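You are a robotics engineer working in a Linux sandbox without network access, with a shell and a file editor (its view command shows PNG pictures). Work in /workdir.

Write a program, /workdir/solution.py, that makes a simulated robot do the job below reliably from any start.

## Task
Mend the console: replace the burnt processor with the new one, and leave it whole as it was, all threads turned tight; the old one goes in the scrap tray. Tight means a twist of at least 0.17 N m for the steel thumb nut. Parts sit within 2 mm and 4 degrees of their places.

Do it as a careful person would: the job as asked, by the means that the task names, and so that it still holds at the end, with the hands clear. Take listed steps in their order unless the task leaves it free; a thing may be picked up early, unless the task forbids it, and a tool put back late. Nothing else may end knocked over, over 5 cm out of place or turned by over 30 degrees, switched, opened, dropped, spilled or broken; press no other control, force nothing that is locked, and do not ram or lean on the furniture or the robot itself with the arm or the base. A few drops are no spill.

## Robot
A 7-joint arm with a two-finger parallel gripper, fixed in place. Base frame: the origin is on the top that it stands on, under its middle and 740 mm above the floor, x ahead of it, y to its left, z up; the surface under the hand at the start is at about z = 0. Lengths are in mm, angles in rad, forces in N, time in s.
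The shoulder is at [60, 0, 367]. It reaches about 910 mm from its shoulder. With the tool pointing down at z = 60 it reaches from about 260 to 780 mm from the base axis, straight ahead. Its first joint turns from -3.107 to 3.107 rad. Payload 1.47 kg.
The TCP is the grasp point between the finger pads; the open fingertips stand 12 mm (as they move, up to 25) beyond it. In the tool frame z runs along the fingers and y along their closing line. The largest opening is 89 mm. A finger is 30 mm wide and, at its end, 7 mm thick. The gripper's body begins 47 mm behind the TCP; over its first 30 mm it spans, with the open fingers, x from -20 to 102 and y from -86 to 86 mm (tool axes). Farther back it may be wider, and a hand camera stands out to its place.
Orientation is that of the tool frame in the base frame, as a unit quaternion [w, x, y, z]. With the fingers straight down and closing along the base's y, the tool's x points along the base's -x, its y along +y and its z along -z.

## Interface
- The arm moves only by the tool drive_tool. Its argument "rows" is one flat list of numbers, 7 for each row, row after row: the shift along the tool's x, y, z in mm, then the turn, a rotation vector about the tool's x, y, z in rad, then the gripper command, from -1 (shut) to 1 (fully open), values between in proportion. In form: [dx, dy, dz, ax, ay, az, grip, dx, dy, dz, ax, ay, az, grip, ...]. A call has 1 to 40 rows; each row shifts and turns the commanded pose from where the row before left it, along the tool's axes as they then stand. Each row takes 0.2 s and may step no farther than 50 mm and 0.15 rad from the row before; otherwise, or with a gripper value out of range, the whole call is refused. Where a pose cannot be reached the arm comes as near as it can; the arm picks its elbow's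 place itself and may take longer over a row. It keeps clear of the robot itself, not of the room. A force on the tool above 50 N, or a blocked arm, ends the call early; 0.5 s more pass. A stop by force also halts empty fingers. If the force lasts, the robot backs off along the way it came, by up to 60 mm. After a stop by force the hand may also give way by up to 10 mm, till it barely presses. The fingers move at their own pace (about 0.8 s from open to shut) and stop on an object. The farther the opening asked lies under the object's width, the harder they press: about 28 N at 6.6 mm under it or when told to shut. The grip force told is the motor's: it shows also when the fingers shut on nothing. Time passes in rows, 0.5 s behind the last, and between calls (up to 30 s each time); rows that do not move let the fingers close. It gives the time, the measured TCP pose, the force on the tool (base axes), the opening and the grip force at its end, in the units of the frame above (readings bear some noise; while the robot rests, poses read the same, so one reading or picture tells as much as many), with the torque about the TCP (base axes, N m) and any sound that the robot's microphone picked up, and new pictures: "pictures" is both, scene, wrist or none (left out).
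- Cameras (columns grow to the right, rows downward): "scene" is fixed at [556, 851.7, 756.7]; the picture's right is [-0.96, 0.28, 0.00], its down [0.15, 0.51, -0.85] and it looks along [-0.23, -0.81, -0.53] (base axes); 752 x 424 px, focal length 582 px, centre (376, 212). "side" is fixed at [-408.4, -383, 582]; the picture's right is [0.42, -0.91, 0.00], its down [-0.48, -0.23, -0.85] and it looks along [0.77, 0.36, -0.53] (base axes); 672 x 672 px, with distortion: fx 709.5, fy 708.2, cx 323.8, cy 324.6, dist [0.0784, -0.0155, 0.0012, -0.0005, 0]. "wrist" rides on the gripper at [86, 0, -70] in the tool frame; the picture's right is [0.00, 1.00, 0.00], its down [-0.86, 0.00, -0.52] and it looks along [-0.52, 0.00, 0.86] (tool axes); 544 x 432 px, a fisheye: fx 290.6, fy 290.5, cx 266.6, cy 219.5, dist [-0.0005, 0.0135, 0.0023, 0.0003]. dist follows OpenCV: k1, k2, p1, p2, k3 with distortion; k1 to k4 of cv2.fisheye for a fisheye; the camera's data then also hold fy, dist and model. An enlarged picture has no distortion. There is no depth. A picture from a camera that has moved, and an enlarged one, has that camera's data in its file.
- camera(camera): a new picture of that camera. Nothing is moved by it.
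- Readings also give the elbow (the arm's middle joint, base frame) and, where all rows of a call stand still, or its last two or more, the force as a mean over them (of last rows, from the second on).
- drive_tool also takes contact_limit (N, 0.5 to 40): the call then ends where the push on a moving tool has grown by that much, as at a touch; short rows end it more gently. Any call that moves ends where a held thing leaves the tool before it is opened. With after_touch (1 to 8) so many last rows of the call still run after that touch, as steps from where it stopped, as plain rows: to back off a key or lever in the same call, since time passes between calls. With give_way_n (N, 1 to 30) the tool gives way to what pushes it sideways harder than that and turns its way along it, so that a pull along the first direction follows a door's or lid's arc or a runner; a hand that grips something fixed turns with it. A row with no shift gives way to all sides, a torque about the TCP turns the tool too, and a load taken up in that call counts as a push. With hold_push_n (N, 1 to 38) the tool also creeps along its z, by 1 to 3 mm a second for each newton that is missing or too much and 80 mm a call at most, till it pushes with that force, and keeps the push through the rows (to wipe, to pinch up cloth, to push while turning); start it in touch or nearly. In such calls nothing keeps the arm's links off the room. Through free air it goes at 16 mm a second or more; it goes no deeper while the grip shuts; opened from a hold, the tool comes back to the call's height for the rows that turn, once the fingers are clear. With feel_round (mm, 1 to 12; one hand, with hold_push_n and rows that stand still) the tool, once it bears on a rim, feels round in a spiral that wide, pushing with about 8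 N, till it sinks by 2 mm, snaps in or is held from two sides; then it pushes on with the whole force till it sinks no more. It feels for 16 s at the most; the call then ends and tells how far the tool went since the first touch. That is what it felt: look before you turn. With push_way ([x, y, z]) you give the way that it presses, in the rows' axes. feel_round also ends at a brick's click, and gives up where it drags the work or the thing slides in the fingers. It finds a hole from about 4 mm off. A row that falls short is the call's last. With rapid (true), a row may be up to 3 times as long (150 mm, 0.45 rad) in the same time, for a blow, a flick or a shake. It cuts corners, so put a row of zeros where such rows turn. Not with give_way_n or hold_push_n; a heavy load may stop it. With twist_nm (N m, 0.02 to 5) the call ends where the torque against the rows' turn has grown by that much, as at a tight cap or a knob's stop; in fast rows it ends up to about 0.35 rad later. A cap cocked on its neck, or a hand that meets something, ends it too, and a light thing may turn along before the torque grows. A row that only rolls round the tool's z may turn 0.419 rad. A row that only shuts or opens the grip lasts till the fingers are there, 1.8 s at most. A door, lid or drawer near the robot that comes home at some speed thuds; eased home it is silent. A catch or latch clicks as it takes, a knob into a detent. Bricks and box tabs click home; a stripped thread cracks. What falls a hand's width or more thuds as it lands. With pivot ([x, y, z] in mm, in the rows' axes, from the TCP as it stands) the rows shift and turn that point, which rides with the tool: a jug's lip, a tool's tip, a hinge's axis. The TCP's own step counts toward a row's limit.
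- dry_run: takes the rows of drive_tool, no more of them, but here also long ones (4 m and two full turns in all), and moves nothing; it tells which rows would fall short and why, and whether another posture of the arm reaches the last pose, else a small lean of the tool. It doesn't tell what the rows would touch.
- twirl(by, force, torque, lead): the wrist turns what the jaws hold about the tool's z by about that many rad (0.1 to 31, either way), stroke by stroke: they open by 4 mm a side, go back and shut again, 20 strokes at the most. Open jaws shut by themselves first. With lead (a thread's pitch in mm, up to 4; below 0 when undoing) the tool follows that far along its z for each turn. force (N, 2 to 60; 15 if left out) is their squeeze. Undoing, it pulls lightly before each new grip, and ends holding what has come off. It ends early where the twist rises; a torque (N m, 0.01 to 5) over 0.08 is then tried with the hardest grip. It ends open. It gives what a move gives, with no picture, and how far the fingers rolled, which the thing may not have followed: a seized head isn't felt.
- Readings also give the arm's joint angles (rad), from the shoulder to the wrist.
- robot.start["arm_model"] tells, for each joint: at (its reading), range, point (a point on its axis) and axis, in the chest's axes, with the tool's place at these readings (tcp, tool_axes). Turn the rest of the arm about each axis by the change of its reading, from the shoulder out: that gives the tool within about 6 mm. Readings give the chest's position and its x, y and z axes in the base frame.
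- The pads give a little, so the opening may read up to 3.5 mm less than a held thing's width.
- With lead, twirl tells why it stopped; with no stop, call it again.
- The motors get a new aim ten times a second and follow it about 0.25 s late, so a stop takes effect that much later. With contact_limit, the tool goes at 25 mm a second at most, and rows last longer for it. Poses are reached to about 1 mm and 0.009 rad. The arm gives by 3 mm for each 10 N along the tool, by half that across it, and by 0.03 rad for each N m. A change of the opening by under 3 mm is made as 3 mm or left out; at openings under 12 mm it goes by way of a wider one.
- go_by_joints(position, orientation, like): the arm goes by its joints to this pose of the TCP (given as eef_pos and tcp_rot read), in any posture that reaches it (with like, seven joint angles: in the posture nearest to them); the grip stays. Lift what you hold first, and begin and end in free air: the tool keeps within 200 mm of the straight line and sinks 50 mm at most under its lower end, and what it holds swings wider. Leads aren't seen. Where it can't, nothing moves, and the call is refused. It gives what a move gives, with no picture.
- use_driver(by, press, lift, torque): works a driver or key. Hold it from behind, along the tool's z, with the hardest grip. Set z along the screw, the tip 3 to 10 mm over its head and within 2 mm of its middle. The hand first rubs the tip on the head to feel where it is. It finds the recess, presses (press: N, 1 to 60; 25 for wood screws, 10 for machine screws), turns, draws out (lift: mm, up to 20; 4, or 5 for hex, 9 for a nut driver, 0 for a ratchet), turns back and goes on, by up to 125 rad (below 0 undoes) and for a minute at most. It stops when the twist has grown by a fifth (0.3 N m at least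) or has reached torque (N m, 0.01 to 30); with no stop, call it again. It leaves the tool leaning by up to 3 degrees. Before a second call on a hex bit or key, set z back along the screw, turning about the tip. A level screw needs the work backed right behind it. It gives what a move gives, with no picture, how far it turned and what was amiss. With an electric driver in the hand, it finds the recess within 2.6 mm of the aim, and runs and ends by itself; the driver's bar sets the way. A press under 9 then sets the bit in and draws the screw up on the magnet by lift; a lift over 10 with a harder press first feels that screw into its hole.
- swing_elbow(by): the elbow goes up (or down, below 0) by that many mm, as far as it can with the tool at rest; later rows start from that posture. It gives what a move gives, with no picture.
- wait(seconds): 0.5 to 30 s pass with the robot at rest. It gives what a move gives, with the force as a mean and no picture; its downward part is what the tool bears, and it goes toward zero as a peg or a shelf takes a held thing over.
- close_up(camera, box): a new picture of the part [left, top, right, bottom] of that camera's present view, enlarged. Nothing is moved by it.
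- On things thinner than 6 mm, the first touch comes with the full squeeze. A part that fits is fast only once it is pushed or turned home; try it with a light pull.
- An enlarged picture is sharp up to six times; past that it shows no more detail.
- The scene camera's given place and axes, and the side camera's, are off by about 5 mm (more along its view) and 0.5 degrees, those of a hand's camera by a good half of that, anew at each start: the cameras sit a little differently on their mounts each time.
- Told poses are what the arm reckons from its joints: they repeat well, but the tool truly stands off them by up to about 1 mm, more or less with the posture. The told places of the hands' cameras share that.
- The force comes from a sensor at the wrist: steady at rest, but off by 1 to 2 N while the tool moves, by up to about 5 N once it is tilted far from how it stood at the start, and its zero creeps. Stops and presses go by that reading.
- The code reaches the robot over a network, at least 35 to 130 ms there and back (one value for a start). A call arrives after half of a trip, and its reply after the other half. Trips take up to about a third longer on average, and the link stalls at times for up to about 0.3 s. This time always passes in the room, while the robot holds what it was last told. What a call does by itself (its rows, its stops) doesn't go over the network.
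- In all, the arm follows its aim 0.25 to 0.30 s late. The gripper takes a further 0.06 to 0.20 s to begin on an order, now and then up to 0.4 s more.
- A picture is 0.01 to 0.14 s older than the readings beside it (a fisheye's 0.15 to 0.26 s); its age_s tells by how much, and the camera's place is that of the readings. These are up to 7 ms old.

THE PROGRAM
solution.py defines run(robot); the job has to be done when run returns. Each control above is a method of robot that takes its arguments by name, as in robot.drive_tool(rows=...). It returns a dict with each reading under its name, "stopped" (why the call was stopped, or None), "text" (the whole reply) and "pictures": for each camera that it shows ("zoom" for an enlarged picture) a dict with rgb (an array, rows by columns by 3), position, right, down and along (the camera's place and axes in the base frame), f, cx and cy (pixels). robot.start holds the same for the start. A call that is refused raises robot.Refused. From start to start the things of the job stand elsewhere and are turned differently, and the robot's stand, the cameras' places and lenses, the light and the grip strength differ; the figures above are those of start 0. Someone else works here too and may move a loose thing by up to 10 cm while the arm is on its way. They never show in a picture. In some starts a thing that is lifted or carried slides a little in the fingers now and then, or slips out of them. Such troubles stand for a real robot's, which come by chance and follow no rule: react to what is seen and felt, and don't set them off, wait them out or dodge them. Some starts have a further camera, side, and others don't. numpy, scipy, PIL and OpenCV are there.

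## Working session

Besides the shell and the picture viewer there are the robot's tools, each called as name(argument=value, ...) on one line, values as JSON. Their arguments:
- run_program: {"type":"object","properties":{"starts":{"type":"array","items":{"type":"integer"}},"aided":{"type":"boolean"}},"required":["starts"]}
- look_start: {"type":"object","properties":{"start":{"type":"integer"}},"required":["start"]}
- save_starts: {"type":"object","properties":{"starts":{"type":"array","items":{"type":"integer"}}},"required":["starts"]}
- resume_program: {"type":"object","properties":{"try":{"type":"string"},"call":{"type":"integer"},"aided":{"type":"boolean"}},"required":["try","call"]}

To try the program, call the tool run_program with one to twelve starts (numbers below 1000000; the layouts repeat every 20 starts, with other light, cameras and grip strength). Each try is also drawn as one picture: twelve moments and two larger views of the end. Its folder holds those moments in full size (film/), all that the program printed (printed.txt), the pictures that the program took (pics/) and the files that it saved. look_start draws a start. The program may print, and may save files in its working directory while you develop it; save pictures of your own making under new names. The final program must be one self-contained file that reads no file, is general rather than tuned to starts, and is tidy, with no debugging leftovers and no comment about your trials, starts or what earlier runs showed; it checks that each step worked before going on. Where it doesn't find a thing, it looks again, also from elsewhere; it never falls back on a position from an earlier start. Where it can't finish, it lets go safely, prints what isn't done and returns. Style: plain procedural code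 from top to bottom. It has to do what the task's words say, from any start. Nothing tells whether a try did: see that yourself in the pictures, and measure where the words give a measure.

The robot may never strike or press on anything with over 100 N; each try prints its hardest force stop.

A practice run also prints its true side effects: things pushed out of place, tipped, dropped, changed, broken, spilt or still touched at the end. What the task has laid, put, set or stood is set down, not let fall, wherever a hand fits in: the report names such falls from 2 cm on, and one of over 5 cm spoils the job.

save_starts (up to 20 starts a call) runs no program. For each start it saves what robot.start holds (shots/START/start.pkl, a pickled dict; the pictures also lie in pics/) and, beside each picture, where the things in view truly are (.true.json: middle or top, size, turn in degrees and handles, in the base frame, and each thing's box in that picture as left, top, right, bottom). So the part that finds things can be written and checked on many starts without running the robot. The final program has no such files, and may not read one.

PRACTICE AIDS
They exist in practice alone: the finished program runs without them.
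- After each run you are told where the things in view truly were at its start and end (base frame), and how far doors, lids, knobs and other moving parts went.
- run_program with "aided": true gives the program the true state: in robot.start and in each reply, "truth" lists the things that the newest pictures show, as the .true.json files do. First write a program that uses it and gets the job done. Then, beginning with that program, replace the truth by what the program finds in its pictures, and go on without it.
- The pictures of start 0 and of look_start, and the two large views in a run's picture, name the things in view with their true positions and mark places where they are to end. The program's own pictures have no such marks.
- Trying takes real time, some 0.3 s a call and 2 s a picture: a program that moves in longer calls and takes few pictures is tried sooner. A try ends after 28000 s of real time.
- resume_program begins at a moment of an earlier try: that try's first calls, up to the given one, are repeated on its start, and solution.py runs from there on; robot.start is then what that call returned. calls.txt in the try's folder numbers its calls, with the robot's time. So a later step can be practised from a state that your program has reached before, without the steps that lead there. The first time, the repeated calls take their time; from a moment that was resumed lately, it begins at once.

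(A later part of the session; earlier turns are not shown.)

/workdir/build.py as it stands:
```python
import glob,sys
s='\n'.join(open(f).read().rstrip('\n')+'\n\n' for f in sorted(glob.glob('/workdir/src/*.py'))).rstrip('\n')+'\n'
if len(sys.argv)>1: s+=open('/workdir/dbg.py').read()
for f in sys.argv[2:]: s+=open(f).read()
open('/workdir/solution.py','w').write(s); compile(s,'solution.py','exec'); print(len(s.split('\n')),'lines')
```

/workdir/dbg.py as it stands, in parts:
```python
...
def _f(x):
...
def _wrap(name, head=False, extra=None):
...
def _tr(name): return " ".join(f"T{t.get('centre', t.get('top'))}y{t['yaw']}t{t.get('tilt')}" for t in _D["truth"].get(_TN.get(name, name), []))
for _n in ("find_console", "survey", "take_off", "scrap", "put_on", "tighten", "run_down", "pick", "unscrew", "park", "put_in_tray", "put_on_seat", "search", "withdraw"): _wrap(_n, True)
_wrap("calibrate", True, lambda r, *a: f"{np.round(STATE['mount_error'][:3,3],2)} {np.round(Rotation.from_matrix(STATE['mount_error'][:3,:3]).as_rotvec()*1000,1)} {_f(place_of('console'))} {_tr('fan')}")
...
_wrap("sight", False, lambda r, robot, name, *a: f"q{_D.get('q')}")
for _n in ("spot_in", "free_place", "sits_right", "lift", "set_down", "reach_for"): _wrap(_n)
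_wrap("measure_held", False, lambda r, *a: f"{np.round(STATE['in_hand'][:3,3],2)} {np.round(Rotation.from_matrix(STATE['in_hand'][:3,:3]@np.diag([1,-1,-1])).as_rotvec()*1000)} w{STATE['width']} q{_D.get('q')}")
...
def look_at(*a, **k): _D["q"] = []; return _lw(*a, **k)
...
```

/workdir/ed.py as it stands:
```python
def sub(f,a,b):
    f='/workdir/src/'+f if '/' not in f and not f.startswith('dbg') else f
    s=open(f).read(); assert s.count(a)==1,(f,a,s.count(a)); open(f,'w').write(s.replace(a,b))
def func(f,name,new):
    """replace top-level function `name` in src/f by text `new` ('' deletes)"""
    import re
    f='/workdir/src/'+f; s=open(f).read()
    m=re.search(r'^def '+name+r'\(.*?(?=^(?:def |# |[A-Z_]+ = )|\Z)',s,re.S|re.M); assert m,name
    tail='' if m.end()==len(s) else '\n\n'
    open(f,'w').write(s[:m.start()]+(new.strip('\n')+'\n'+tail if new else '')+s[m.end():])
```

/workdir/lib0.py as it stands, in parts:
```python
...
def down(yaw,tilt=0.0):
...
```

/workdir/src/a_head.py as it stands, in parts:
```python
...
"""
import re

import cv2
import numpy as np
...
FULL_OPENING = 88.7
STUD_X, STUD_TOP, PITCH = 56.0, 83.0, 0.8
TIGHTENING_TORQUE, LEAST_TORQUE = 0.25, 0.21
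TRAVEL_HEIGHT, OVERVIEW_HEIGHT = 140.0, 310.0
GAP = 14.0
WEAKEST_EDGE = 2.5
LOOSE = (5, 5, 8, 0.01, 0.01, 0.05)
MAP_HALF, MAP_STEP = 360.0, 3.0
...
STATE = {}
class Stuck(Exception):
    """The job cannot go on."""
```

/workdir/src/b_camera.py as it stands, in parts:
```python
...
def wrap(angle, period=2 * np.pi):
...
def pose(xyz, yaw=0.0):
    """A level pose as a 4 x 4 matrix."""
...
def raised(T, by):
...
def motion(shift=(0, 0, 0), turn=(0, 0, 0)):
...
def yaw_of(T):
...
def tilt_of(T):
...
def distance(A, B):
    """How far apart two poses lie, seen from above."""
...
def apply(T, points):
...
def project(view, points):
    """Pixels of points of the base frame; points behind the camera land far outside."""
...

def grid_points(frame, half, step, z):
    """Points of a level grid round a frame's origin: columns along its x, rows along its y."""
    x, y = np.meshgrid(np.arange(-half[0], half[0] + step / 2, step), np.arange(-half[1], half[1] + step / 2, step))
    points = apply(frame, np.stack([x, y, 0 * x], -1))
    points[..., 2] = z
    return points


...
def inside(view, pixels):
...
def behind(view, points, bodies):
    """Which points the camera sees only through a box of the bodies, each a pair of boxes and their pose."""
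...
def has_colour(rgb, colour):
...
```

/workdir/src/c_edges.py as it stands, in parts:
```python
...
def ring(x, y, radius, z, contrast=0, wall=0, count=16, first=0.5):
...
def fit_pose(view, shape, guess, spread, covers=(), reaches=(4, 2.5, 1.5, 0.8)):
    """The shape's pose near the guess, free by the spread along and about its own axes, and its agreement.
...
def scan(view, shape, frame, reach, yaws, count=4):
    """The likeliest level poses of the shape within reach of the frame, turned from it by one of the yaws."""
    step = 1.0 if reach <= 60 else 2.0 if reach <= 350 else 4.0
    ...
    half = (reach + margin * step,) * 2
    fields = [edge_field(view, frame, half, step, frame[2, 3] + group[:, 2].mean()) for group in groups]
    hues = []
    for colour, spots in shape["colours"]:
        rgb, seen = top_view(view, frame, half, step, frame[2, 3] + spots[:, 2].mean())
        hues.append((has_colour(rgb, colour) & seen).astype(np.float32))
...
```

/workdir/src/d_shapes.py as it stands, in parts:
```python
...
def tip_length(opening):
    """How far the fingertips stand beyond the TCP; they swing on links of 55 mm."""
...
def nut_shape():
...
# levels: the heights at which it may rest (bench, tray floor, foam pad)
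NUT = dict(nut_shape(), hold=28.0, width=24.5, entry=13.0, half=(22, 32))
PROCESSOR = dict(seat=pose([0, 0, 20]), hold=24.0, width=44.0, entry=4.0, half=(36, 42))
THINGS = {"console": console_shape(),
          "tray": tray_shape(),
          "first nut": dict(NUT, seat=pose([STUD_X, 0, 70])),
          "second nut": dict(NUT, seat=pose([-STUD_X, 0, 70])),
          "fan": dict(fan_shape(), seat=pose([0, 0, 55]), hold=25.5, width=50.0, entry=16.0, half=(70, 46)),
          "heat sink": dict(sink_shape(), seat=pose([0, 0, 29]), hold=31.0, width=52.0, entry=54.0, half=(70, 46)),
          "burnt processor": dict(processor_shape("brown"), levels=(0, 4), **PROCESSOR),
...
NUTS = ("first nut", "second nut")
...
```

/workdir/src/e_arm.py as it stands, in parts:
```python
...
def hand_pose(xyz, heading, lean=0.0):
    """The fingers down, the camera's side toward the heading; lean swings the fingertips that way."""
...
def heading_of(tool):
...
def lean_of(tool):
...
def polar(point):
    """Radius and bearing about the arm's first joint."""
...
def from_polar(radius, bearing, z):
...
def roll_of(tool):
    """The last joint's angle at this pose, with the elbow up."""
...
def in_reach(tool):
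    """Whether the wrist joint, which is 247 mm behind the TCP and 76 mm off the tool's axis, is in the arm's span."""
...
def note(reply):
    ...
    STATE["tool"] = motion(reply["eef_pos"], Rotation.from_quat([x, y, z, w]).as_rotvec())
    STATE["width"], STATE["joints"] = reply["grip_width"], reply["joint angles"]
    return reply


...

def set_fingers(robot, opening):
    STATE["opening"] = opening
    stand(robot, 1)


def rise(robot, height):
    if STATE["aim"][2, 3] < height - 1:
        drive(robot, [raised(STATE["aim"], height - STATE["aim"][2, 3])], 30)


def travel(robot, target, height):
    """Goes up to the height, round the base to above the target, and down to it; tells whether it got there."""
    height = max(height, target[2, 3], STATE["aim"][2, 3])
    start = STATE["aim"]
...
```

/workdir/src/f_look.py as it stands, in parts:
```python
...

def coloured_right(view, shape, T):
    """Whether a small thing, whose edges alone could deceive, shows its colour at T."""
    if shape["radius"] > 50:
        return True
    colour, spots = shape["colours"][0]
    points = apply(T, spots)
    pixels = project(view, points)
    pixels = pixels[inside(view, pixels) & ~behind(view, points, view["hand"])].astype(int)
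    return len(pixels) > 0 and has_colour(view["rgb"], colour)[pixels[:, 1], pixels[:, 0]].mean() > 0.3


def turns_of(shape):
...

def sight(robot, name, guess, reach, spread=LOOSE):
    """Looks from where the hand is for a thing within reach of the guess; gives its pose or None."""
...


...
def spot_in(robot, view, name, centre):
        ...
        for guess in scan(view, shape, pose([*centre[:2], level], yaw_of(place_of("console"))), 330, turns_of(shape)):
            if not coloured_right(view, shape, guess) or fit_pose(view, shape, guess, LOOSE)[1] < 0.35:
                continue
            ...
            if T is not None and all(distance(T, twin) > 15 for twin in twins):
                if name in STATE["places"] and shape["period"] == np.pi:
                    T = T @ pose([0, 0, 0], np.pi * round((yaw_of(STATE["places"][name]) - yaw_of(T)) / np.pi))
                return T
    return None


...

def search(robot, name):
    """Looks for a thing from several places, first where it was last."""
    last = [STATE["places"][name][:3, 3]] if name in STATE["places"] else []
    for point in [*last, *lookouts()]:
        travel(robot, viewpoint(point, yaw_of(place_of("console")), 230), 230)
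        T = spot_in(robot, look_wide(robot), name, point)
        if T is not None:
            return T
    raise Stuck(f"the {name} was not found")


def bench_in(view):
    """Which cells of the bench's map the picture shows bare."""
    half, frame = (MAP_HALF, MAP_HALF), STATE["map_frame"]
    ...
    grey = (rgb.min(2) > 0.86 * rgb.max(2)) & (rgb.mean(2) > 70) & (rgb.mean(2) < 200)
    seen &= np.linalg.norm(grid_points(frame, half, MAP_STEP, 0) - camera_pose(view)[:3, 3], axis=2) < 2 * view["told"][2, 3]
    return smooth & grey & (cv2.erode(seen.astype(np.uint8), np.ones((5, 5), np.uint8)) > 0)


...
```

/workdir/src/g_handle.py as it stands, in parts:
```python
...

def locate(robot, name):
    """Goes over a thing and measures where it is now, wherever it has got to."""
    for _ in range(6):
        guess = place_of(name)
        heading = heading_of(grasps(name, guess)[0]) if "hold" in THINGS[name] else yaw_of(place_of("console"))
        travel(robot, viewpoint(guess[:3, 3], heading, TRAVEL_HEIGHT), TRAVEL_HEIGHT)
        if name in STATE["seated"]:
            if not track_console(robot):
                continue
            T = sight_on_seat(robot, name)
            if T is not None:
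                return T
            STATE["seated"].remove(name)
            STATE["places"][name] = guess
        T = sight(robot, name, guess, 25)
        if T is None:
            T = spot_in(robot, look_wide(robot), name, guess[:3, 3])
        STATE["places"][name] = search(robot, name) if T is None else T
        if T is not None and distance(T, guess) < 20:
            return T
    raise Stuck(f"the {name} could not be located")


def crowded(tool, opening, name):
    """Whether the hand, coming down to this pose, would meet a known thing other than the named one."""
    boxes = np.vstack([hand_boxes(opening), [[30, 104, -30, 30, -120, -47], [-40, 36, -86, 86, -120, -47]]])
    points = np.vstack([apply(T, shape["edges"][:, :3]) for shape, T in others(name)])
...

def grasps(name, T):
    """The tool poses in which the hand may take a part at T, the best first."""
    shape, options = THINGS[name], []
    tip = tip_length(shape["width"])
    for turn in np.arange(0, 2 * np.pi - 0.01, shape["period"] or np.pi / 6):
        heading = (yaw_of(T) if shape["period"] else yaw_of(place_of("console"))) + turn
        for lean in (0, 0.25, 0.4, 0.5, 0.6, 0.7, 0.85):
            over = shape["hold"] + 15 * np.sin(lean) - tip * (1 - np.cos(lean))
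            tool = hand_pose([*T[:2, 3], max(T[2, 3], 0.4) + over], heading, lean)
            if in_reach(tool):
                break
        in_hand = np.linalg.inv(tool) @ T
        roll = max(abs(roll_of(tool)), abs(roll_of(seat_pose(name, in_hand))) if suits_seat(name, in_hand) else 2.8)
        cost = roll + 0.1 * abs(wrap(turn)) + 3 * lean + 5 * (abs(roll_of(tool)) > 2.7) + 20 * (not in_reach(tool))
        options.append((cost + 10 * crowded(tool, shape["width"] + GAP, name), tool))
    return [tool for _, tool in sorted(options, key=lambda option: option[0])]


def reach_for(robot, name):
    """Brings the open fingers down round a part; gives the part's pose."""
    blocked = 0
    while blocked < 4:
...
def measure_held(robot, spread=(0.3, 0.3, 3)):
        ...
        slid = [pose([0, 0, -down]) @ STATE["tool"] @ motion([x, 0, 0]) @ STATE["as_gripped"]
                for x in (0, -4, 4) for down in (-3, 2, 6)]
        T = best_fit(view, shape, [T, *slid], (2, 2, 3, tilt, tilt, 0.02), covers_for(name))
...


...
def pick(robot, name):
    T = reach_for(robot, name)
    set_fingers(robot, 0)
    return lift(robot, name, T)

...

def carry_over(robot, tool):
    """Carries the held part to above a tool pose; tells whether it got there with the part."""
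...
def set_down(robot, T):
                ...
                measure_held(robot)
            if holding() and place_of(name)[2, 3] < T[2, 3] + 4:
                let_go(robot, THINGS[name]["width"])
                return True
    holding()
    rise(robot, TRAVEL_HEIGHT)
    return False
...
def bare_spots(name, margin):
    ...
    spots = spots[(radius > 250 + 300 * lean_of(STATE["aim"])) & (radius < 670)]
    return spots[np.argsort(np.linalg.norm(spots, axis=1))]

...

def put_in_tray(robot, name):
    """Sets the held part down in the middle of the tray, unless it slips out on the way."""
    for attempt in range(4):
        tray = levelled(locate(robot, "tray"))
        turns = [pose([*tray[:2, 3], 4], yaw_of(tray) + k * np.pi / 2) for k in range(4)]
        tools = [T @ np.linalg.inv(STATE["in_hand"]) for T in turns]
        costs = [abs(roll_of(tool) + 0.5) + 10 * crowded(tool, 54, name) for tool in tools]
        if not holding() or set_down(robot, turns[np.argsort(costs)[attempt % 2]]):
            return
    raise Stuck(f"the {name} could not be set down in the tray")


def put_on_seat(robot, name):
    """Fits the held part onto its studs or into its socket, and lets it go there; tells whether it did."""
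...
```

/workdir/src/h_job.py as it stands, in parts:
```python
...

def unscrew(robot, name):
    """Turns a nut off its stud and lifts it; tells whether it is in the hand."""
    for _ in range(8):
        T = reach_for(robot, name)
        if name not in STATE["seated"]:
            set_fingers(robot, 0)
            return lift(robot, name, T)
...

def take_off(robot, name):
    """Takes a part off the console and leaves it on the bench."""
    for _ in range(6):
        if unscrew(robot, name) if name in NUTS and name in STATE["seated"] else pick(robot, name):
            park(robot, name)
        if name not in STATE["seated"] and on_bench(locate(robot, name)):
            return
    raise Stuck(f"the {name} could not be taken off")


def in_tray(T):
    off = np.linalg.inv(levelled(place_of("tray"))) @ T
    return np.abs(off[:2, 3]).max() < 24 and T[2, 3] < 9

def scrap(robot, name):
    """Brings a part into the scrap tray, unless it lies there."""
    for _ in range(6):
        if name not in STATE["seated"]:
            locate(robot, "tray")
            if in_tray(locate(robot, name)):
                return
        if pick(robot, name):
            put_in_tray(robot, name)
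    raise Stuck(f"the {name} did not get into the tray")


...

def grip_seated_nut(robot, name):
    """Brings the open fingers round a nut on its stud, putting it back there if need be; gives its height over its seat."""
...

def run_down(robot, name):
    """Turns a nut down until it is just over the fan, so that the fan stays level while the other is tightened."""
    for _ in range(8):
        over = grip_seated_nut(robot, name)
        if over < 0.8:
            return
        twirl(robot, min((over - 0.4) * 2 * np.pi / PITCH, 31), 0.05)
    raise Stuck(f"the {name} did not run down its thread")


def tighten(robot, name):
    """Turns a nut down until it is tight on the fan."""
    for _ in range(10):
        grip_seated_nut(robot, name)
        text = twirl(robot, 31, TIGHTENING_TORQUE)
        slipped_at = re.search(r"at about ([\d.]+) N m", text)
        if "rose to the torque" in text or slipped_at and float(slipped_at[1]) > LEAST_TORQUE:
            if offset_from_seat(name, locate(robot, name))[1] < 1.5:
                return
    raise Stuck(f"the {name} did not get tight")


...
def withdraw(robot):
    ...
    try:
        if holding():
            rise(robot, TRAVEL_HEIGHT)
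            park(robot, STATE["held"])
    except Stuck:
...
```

View /tmp/m.png

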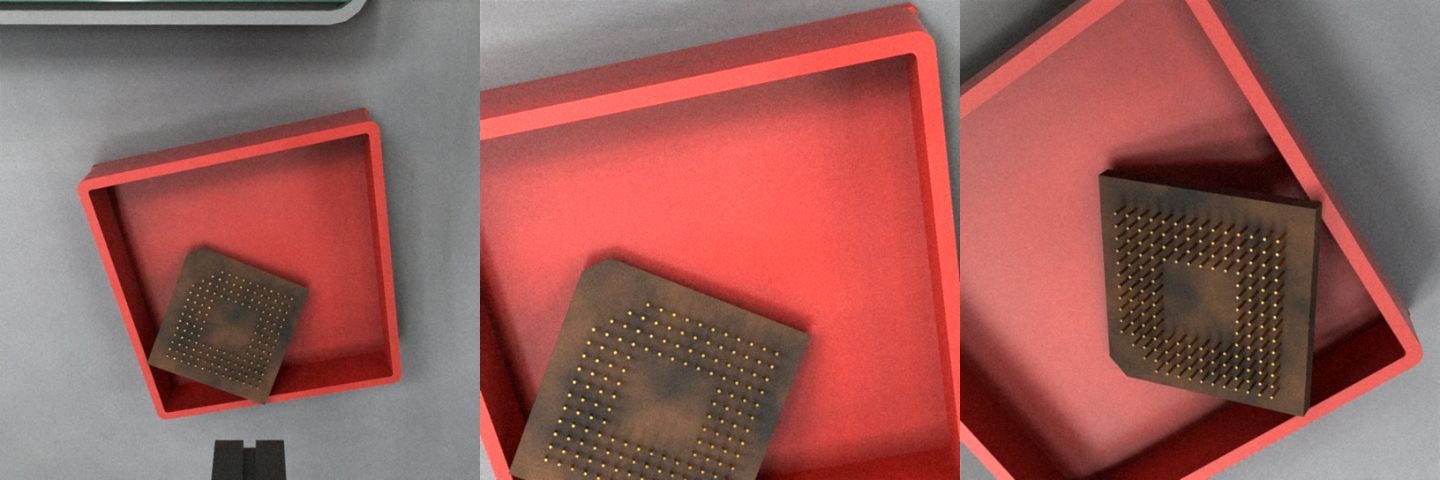

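```bash
cd /workdir && cp -r src src_v1 && cat > /tmp/e.py <<'EOF'
import sys; sys.path.insert(0,'/workdir')
from ed import *
sub('a_head.py','STUD_X, STUD_TOP, PITCH = 56.0, 83.0, 0.8\n','STUD_X, STUD_TOP = 56.0, 83.0\nPITCH, THREAD, STROKE = 0.8, 5.3, 2.8\n')
sub('a_head.py','TRAVEL_HEIGHT, OVERVIEW_HEIGHT = 140.0, 310.0','LOW_CARRY, TRAVEL_HEIGHT, OVERVIEW_HEIGHT = 48.0, 140.0, 310.0')
sub('a_head.py','LOOSE = (5, 5, 8, 0.01, 0.01, 0.05)','LYING, TILTED = (5, 5, 8, 0.01, 0.01, 0.05), (5, 5, 10, 0.15, 0.15, 0.1)')
# grids in the frame's own plane
func('b_camera.py','grid_points','''
def grid_points(frame, half, step, z):
    """Points of a grid at the height z of a frame: columns along its x, rows along its y."""
    x, y = np.meshgrid(np.arange(-half[0], half[0] + step / 2, step), np.arange(-half[1], half[1] + step / 2, step))
    return apply(frame, np.stack([x, y, np.full(x.shape, z)], -1))
''')
sub('c_edges.py','step, frame[2, 3] + group[:, 2].mean())','step, group[:, 2].mean())')
sub('c_edges.py','step, frame[2, 3] + spots[:, 2].mean())','step, spots[:, 2].mean())')
sub('c_edges.py','"""The likeliest level poses of the shape within reach of the frame, turned from it by one of the yaws."""','"""The likeliest poses of the shape in the frame\'s plane, within reach and turned from it by one of the yaws."""')
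# grips
sub('d_shapes.py','NUT = dict(nut_shape(), hold=28.0,','NUT = dict(nut_shape(), hold=26.2,')
sub('d_shapes.py','hold=24.0, width=44.0','hold=24.2, width=44.0')
sub('d_shapes.py','hold=25.5, width=50.0','hold=24.8, width=50.0')
sub('d_shapes.py','hold=31.0, width=52.0','hold=24.0, width=52.0')
# arm
sub('e_arm.py','''    STATE["width"], STATE["joints"] = reply["grip_width"], reply["joint angles"]
''','''    STATE["width"], STATE["joints"], STATE["load"] = reply["grip_width"], reply["joint angles"], -reply["ft_force"][2]
''')
func('e_arm.py','set_fingers','''
def set_fingers(robot, opening):
    STATE["opening"] = opening
    stand(robot, 1)


def roll(robot, by, **options):
    """Turns the hand about its own axis; tells whether it went the whole way."""
    count = int(abs(by) / 0.41) + 1
    stopped = note(robot.drive_tool(rows=[0, 0, 0, 0, 0, float(by) / count, grip_command()] * count, **options))["stopped"]
    STATE["aim"] = STATE["tool"] if stopped else STATE["aim"] @ motion(turn=[0, 0, by])
    return not stopped
''')
func('e_arm.py','travel','''
def poses_along(points, target, height):
    """Poses at the height over the points, on which the hand rolls and leans evenly from its pose to the target's."""
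    start = STATE["aim"]
    wrist = STATE["joints"][6] + wrap(roll_of(start) - STATE["joints"][6])
    turns = np.linspace([wrist, lean_of(start)], [roll_of(target), lean_of(target)], len(points))
    return [hand_pose([*point[:2], height], polar(point)[1] - wrist, lean) for point, (wrist, lean) in zip(points, turns)]


def travel(robot, target, height):
    """Goes up to the height, round the base to above the target, and down to it; tells whether it got there."""
    a, b = polar(STATE["aim"][:3, 3]), polar(target[:3, 3])
    length = np.hypot(b[0] - a[0], max(a[0], b[0]) * (b[1] - a[1]))
    turn = abs(b[1] - a[1]) + abs(roll_of(target) - STATE["joints"][6])
    points = [from_polar(*place, 0) for place in np.linspace(a, b, int(max(length / 43, turn / 0.135)) + 2)]
    return drive(robot, [*poses_along(points, target, max(height, target[2, 3], STATE["aim"][2, 3])), target])
''')
# looking
func('f_look.py','coloured_right','''
def coloured_right(view, shape, T):
    """Whether a round or square thing, whose edges alone could deceive, shows its colour at T."""
    if shape["period"] >= np.pi:
        return True
    colour, spots = shape["colours"][0]
    points = apply(T, spots)
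    pixels = project(view, points)
    pixels = pixels[inside(view, pixels) & ~behind(view, points, view["hand"])].astype(int)
    return len(pixels) > 0 and has_colour(view["rgb"], colour)[pixels[:, 1], pixels[:, 0]].mean() > 0.3
''')
func('f_look.py','find_in','''
def find_in(view, name, guess, reach, spread=LYING):
    """The pose of a thing that the picture shows within reach of the guess, or None."""
    shape, covers = THINGS[name], covers_for(name)
    T = None if shape["keyed"] else best_fit(view, shape, [guess], spread, covers, 0.8)
    if T is None:
        yaws = np.linspace(-0.4, 0.4, 41) if name == "console" else wrap(turns_of(shape), shape["period"] or 1)
        guesses = [guess, *scan(view, shape, guess, reach, yaws, 3)]
        if shape["keyed"]:
            guesses = [T @ pose([0, 0, 0], k * np.pi / 2) for T in guesses for k in range(4)]
        else:
            guesses += [guess @ pose([x, y, 0]) for x, y in ring(0, 0, 6, 0, count=8)[:, :2]]
        T = best_fit(view, shape, guesses, spread, covers, 0.6 if name == "console" else 0.72)
    return T if T is None or name == "console" else at_rest(view, shape, T, covers)


def find_fallen(view, name, point):
    """The pose of a part that lies tilted, or on top of something, near the point; or None."""
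    shape, covers = THINGS[name], covers_for(name)
    tilts = [(0, 0, 0), *ring(0, 0, 0.22, 0, count=6)[:, :3], *ring(0, 0, 0.48, 0, count=12)[:, :3]]
    guesses = [T for level in (10, 35, 60) for tilt in tilts
               for T in scan(view, shape, motion([*point[:2], level], tilt), 90, turns_of(shape), 1)]
    fits = sorted((fit_pose(view, shape, T, TILTED, covers, (6, 4, 2.5, 1.5)) for T in guesses), key=lambda fit: -fit[1])
    turns = np.arange(4) * np.pi / 2 if shape["keyed"] else [0]
    return best_fit(view, shape, [T @ pose([0, 0, 0], turn) for T, _ in fits[:5] for turn in turns], TILTED, covers, 0.72)
''')
sub('f_look.py','def sight(robot, name, guess, reach, spread=LOOSE):','def sight(robot, name, guess, reach, spread=LYING):')
sub('f_look.py','fit_pose(view, shape, guess, LOOSE)[1]','fit_pose(view, shape, guess, LYING)[1]')
sub('f_look.py','''                if name in STATE["places"] and shape["period"] == np.pi:
                    T = T @ pose([0, 0, 0], np.pi * round((yaw_of(STATE["places"][name]) - yaw_of(T)) / np.pi))
''','')
func('f_look.py','search','''
def search(robot, name):
    """Looks for a thing from several places, first where it was last, and there also for one that has fallen."""
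    last = [STATE["places"][name][:3, 3]] * 2 if name in STATE["places"] else []
    for k, point in enumerate([*last, *lookouts()]):
        travel(robot, viewpoint(point, yaw_of(place_of("console")) + 1.6 * (k == 1), 230), 230)
        T = spot_in(robot, look_wide(robot), name, point)
        if T is None and k < len(last) and "seat" in THINGS[name]:
            T = find_fallen(look_at(robot, THINGS[name], pose([*point[:2], 20]), 70), name, point)
        if T is not None:
            return T
    raise Stuck(f"the {name} was not found")
''')
# handling
func('g_handle.py','locate','''
def locate(robot, name):
    """Goes over a thing and measures where it is now, wherever it has got to."""
    for _ in range(6):
        guess = place_of(name)
        heading = heading_of(grasps(name, guess)[0]) if "seat" in THINGS[name] else yaw_of(place_of("console"))
        travel(robot, viewpoint(guess[:3, 3], heading, TRAVEL_HEIGHT), TRAVEL_HEIGHT)
        if name in STATE["seated"]:
            if not track_console(robot):
                continue
            T = sight_on_seat(robot, name)
            if T is not None:
                return T
            STATE["seated"].remove(name)
            STATE["places"][name] = guess
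        T = sight(robot, name, guess, 25, LYING if tilt_of(guess) < 0.03 else TILTED)
        if T is None:
            T = spot_in(robot, look_wide(robot), name, guess[:3, 3])
        found = search(robot, name) if T is None else T
        if THINGS[name]["period"] == np.pi:
            found = found @ pose([0, 0, 0], np.pi * round((yaw_of(guess) - yaw_of(found)) / np.pi))
        STATE["places"][name] = found
        if T is not None and distance(T, guess) < 20:
            return found
    raise Stuck(f"the {name} could not be located")
''')
func('g_handle.py','grasps','''
def grasps(name, T):
    """The tool poses in which the hand may take a part at T, the best first."""
    shape, options = THINGS[name], []
    tip = tip_length(shape["width"])
    if tilt_of(T) < 0.06:
        T = pose([*T[:2, 3], max(T[2, 3], 0)], yaw_of(T) if shape["period"] else yaw_of(place_of("console")))
    on_pedestal = shape["keyed"] and T[2, 3] > 8 and tilt_of(T) < 0.06
    for turn in np.arange(0, 2 * np.pi - 0.01, shape["period"] or np.pi / 6):
        slope = abs((T @ pose([0, 0, 0], turn))[2, 1])
        for lean in (0, 0.25, 0.4, 0.5, 0.6, 0.7, 0.85):
            over = shape["hold"] - 3.2 * on_pedestal + 12 * slope + 15 * np.sin(lean) - tip * (1 - np.cos(lean))
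            tool = T @ hand_pose([0, 0, over], turn, lean)
            if in_reach(tool):
                break
        in_hand = np.linalg.inv(tool) @ T
        wrist = max(abs(roll_of(tool)), abs(roll_of(seat_pose(name, in_hand))) if suits_seat(name, in_hand) else 2.8)
        cost = wrist + 0.1 * abs(wrap(turn)) + 3 * lean + 10 * slope + 5 * (abs(roll_of(tool)) > 2.7)
        options.append((cost + 10 * crowded(tool, shape["width"] + GAP, name) + 20 * (not in_reach(tool)), tool))
    return [tool for _, tool in sorted(options, key=lambda option: option[0])]
''')
func('g_handle.py','reach_for','''
def reach_for(robot, name, short=0.0):
    """Brings the open fingers down round a part, to their full depth or short of it; gives the part's pose."""
    for blocked in range(4):
        STATE["opening"] = THINGS[name]["width"] + (GAP if blocked < 2 else GAP / 2)
        T = locate(robot, name)
        tool = raised(grasps(name, T)[0 if name in STATE["seated"] else blocked % 2], short)
        before = motion(25 * T[:3, 2]) @ tool
        travel(robot, raised(before, TRAVEL_HEIGHT - before[2, 3]), TRAVEL_HEIGHT)
        if drive(robot, [before], 5, contact_limit=5):
            line_up(robot, before)
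            STATE["idle_load"] = STATE["load"]
            drive(robot, [motion(tool[:3, 3] - STATE["tool"][:3, 3]) @ STATE["aim"]], 4, contact_limit=4)
            if STATE["tool"][2, 3] < tool[2, 3] + 1.5 + blocked:
                return T
        rise(robot, TRAVEL_HEIGHT)
    raise Stuck(f"the fingers could not get round the {name}")
''')
func('g_handle.py','lift','''
def carry_height():
    """How high the TCP is carried. A processor is held only by its thin edge, so it stays low."""
    name = STATE["held"]
    if name is None or not THINGS[name]["keyed"]:
        return TRAVEL_HEIGHT
    return LOW_CARRY + STATE["tool"][2, 3] - place_of(name)[2, 3]


def lift(robot, name, T):
    """Raises the gripped part, which was at T, unless something holds it down; tells whether it came along."""
    STATE["seated"].discard(name)
    STATE["places"][name], STATE["held"] = T, name
    STATE["in_hand"] = STATE["as_gripped"] = np.linalg.inv(STATE["tool"]) @ T
    measure_held(robot, (2, 2, 0.2))
    STATE["as_gripped"] = STATE["in_hand"]
    bottom, top = STATE["tool"][2, 3], carry_height()
    for height in (bottom + 10, top, top, top, top):
        if not holding():
            break
        lower(robot, STATE["tool"][2, 3] - height, 6, 5)
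        if STATE["load"] - STATE["idle_load"] > 3.5:
            lower(robot, STATE["tool"][2, 3] - bottom, 8, 2)
            break
        if holding() and STATE["tool"][2, 3] > top - 2:
            return True
    let_go(robot, THINGS[name]["width"])
    STATE["places"][name] = T
    if offset_from_seat(name, T)[0] < 3:
        STATE["seated"].add(name)
    return False
''')
func('g_handle.py','carry_over','''
def low_way(tool):
    """Poses that take the held processor past the side of the studs to above a tool pose, or None."""
    console, name = place_of("console"), STATE["held"]
    studs = apply(console, [(STUD_X, 0, 0), (-STUD_X, 0, 0)])[:, :2]
    corners = apply(console, [(x, y, 0) for x in (-116, 0, 116) for y in (-60, 60)])[:, :2]
    routes = [np.array([STATE["aim"][:2, 3], *via, tool[:2, 3]]) for count in range(4) for via in permutations(corners, count)]
    for route in sorted(routes, key=lambda route: np.linalg.norm(np.diff(route, axis=0), axis=1).sum()):
        legs = [np.linspace(a, b, int(np.linalg.norm(b - a) / 18) + 3)[1:] for a, b in zip(route, route[1:])]
        points = np.vstack([route[0], *legs])
        radius = polar(points.T)[0]
        if np.linalg.norm(points[:, None] - studs, axis=2).min() < 52 or radius.min() < min(220, radius[0], radius[-1]):
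            continue
        way = poses_along(points, tool, carry_height())
        if all(in_reach(T) and not crowded(T, THINGS[name]["width"] + 2, name) for T in way[1:]):
            return way
    return None


def carry_over(robot, tool):
    """Carries the held part to above a tool pose; tells whether it got there with the part."""
    way = low_way(tool) if carry_height() < TRAVEL_HEIGHT else None
    if way is None:
        return travel(robot, raised(tool, TRAVEL_HEIGHT - tool[2, 3]), TRAVEL_HEIGHT) & holding()
    return drive(robot, way) & holding()
''')
sub('a_head.py','import re\n','import re\nfrom itertools import permutations\n')
sub('g_handle.py','''place_of(name)[2, 3] < T[2, 3] + 4:
                let_go(robot, THINGS[name]["width"])
                return True
    holding()
    rise(robot, TRAVEL_HEIGHT)''','''place_of(name)[2, 3] < T[2, 3] + 5:
                let_go(robot, THINGS[name]["width"])
                return True
    holding()
    rise(robot, carry_height())''')
sub('g_handle.py','''    return spots[np.argsort(np.linalg.norm(spots, axis=1))]''','''    return spots[np.argsort(np.linalg.norm(apply(STATE["map_frame"], spots) - STATE["aim"][:3, 3], axis=1))]''')
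func('g_handle.py','put_in_tray','''
def put_in_tray(robot, name):
    """Sets the held part down in the middle of the tray, unless it slips out on the way."""
    for attempt in range(4):
        tray = place_of("tray")
        turns = [pose([*tray[:2, 3], 4], yaw_of(tray) + k * np.pi / 2) for k in range(4)]
        tools = [T @ np.linalg.inv(STATE["in_hand"]) for T in turns]
        costs = [abs(roll_of(tool) + 0.5) + 10 * crowded(tool, 54, name) for tool in tools]
        if not holding() or set_down(robot, turns[np.argsort(costs)[attempt // 2]]) or not holding():
            return
        locate(robot, "tray")
    raise Stuck(f"the {name} could not be set down in the tray")
''')
func('g_handle.py','put_on_seat','''
def sink_onto_seat(robot, name):
    """Lowers the held part from just over its studs or socket, feeling round where it catches; tells whether it is down."""
    for feel in (2, 4, 0):
        lower(robot, offset_from_seat(name, place_of(name))[1] + 3, 4, 2)
        if not holding():
            return False
        aside, over, _ = offset_from_seat(name, place_of(name))
        if aside > 7 or over < (7 if name in NUTS else 1.5) or not feel:
            return aside < 4 and over < (7 if name in NUTS else 1.5)
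        stand(robot, 4, hold_push_n=8, feel_round=feel)


def put_on_seat(robot, name):
    """Fits the held part onto its studs or into its socket, and lets it go there; tells whether it did."""
    shape = THINGS[name]
    for _ in range(5):
        if carry_over(robot, seat_pose(name, STATE["in_hand"])) and track_console(robot) and measure_held(robot):
            if not suits_seat(name, STATE["in_hand"]):
                break
            near = drive(robot, [raised(seat_pose(name, STATE["in_hand"]), shape["entry"] + 6)], 5, contact_limit=4)
            if near and track_console(robot) and measure_held(robot):
                line_up(robot, raised(seat_pose(name, STATE["in_hand"]), shape["entry"] + 3))
                if holding() and sink_onto_seat(robot, name):
                    if shape["keyed"]:
                        lower(robot, 6, 12, 1)
                    let_go(robot, shape["width"])
                    return True
        if not holding():
            let_go(robot, shape["width"])
            return False
        if STATE["tool"][2, 3] < carry_height() - 2:
            lower(robot, STATE["tool"][2, 3] - carry_height(), 6, 5)
    park(robot, name)
    return False
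''')
# job
func('h_job.py','twirl','''
def turn_nut(robot, by):
    """Turns the nut between the open fingers by so many mm up its thread; tells whether it ran freely.

    The strokes keep to the middle of the wrist's range, where the hand stays over the stud.
    """
    count = int(abs(by) / PITCH * 2 * np.pi / STROKE) + 1
    angle = -by / count / PITCH * 2 * np.pi
    for _ in range(count):
        roll(robot, -angle / 2 - STATE["joints"][6])
        set_fingers(robot, 0)
        free = abs(STATE["width"] - NUT["width"]) < 4 and roll(robot, angle, twist_nm=0.1 if by < 0 else 0.6)
        set_fingers(robot, NUT["width"] + 9)
        if not free:
            return False
        drive(robot, [raised(STATE["aim"], by / count)])
    return True


def twist_tight(robot):
    """Turns the nut between the open fingers on until its twist is high enough; tells whether it got so far."""
    for _ in range(5):
        roll(robot, -STROKE / 2 - STATE["joints"][6])
        text = note(robot.twirl(by=STROKE, lead=PITCH, force=25, torque=TIGHTENING_TORQUE))["text"]
        STATE["aim"], STATE["opening"] = STATE["tool"], STATE["width"]
        slipped_at = re.search(r"at about ([\\d.]+) N m", text)
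        if "rose to the torque" in text or slipped_at and float(slipped_at[1]) > LEAST_TORQUE:
            return True
    return False
''')
func('h_job.py','unscrew','''
def unscrew(robot, name):
    """Turns a nut up to the end of its thread, and a turn on if it seems to be there already."""
    over = offset_from_seat(name, reach_for(robot, name, 2))[1]
    return name not in STATE["seated"] or turn_nut(robot, max(THREAD - over, PITCH))
''')
func('h_job.py','take_off','''
def take_off(robot, name):
    """Takes a part off the console and leaves it on the bench."""
    for _ in range(6):
        if name in NUTS and name in STATE["seated"] and not unscrew(robot, name):
            continue
        if pick(robot, name):
            park(robot, name)
        if name not in STATE["seated"] and on_bench(locate(robot, name)):
            return
    raise Stuck(f"the {name} could not be taken off")
''')
func('h_job.py','scrap','''
def scrap(robot, name):
    """Brings a part into the scrap tray, unless it lies there."""
    for _ in range(6):
        locate(robot, "tray")
        if name not in STATE["seated"] and in_tray(locate(robot, name)):
            return
        if pick(robot, name):
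            put_in_tray(robot, name)
    raise Stuck(f"the {name} did not get into the tray")
''')
func('h_job.py','grip_seated_nut','')
func('h_job.py','run_down','''
def run_down(robot, name):
    """Turns a nut down until it is just over the fan, and leaves the open fingers round it."""
    for _ in range(6):
        over = offset_from_seat(name, reach_for(robot, name, 2))[1]
        if name not in STATE["seated"]:
            put_on(robot, name)
        elif over < 0.8 or not turn_nut(robot, 0.3 - over) and over < 1.5:
            return
    raise Stuck(f"the {name} did not run down its thread")
''')
func('h_job.py','tighten','''
def tighten(robot, name):
    """Turns a nut down until it is tight on the fan."""
    for _ in range(4):
        run_down(robot, name)
        if twist_tight(robot):
            aside, over, _ = offset_from_seat(name, locate(robot, name))
            if aside < 2 and over < 1.5:
                return
    raise Stuck(f"the {name} did not get tight")
''')
sub('h_job.py','''        if holding():
            rise(robot, TRAVEL_HEIGHT)
            park''','''        if holding():
            rise(robot, carry_height())
            park''')
sub('dbg.py','"pick", "unscrew", "park"','"pick", "unscrew", "turn_nut", "park"')
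sub('dbg.py','for _n in ("spot_in", "free_place", "sits_right", "lift", "set_down", "reach_for"): _wrap(_n)','for _n in ("spot_in", "free_place", "sits_right", "lift", "set_down", "low_way"): _wrap(_n)\n_wrap("reach_for", False, lambda r, *a: f"{_f(STATE[\'tool\'])} j3 {STATE[\'joints\'][2]:.1f}")\n_wrap("find_fallen", False, lambda r, v, name, *a: f"q{_D.get(\'q\')} " + _tr(name))')
EOF
python3 /tmp/e.py && grep -n "LOOSE" src/*.py *.py; python3 build.py debug && python3 -m pyflakes solution.py | head
```

```text
solution.py:19:LOOSE = (5, 5, 8, 0.01, 0.01, 0.05)
solution.py:672:def find_in(view, name, guess, reach, spread=LOOSE):
solution.py:687:def sight(robot, name, guess, reach, spread=LOOSE):
solution.py:783:            if not coloured_right(view, shape, guess) or fit_pose(view, shape, guess, LOOSE)[1] < 0.35:
1428 lines
python3.13: No module named pyflakes
```

```bash
cd /workdir && python3 - <<'EOF'
import sys; sys.path.insert(0,'/workdir')
from ed import *
sub('g_handle.py','for down in (-3, 2, 6)]','for down in (-3, 2, 6, 10, 14)]')
EOF
python3 build.py debug
```

```text
1428 lines
```

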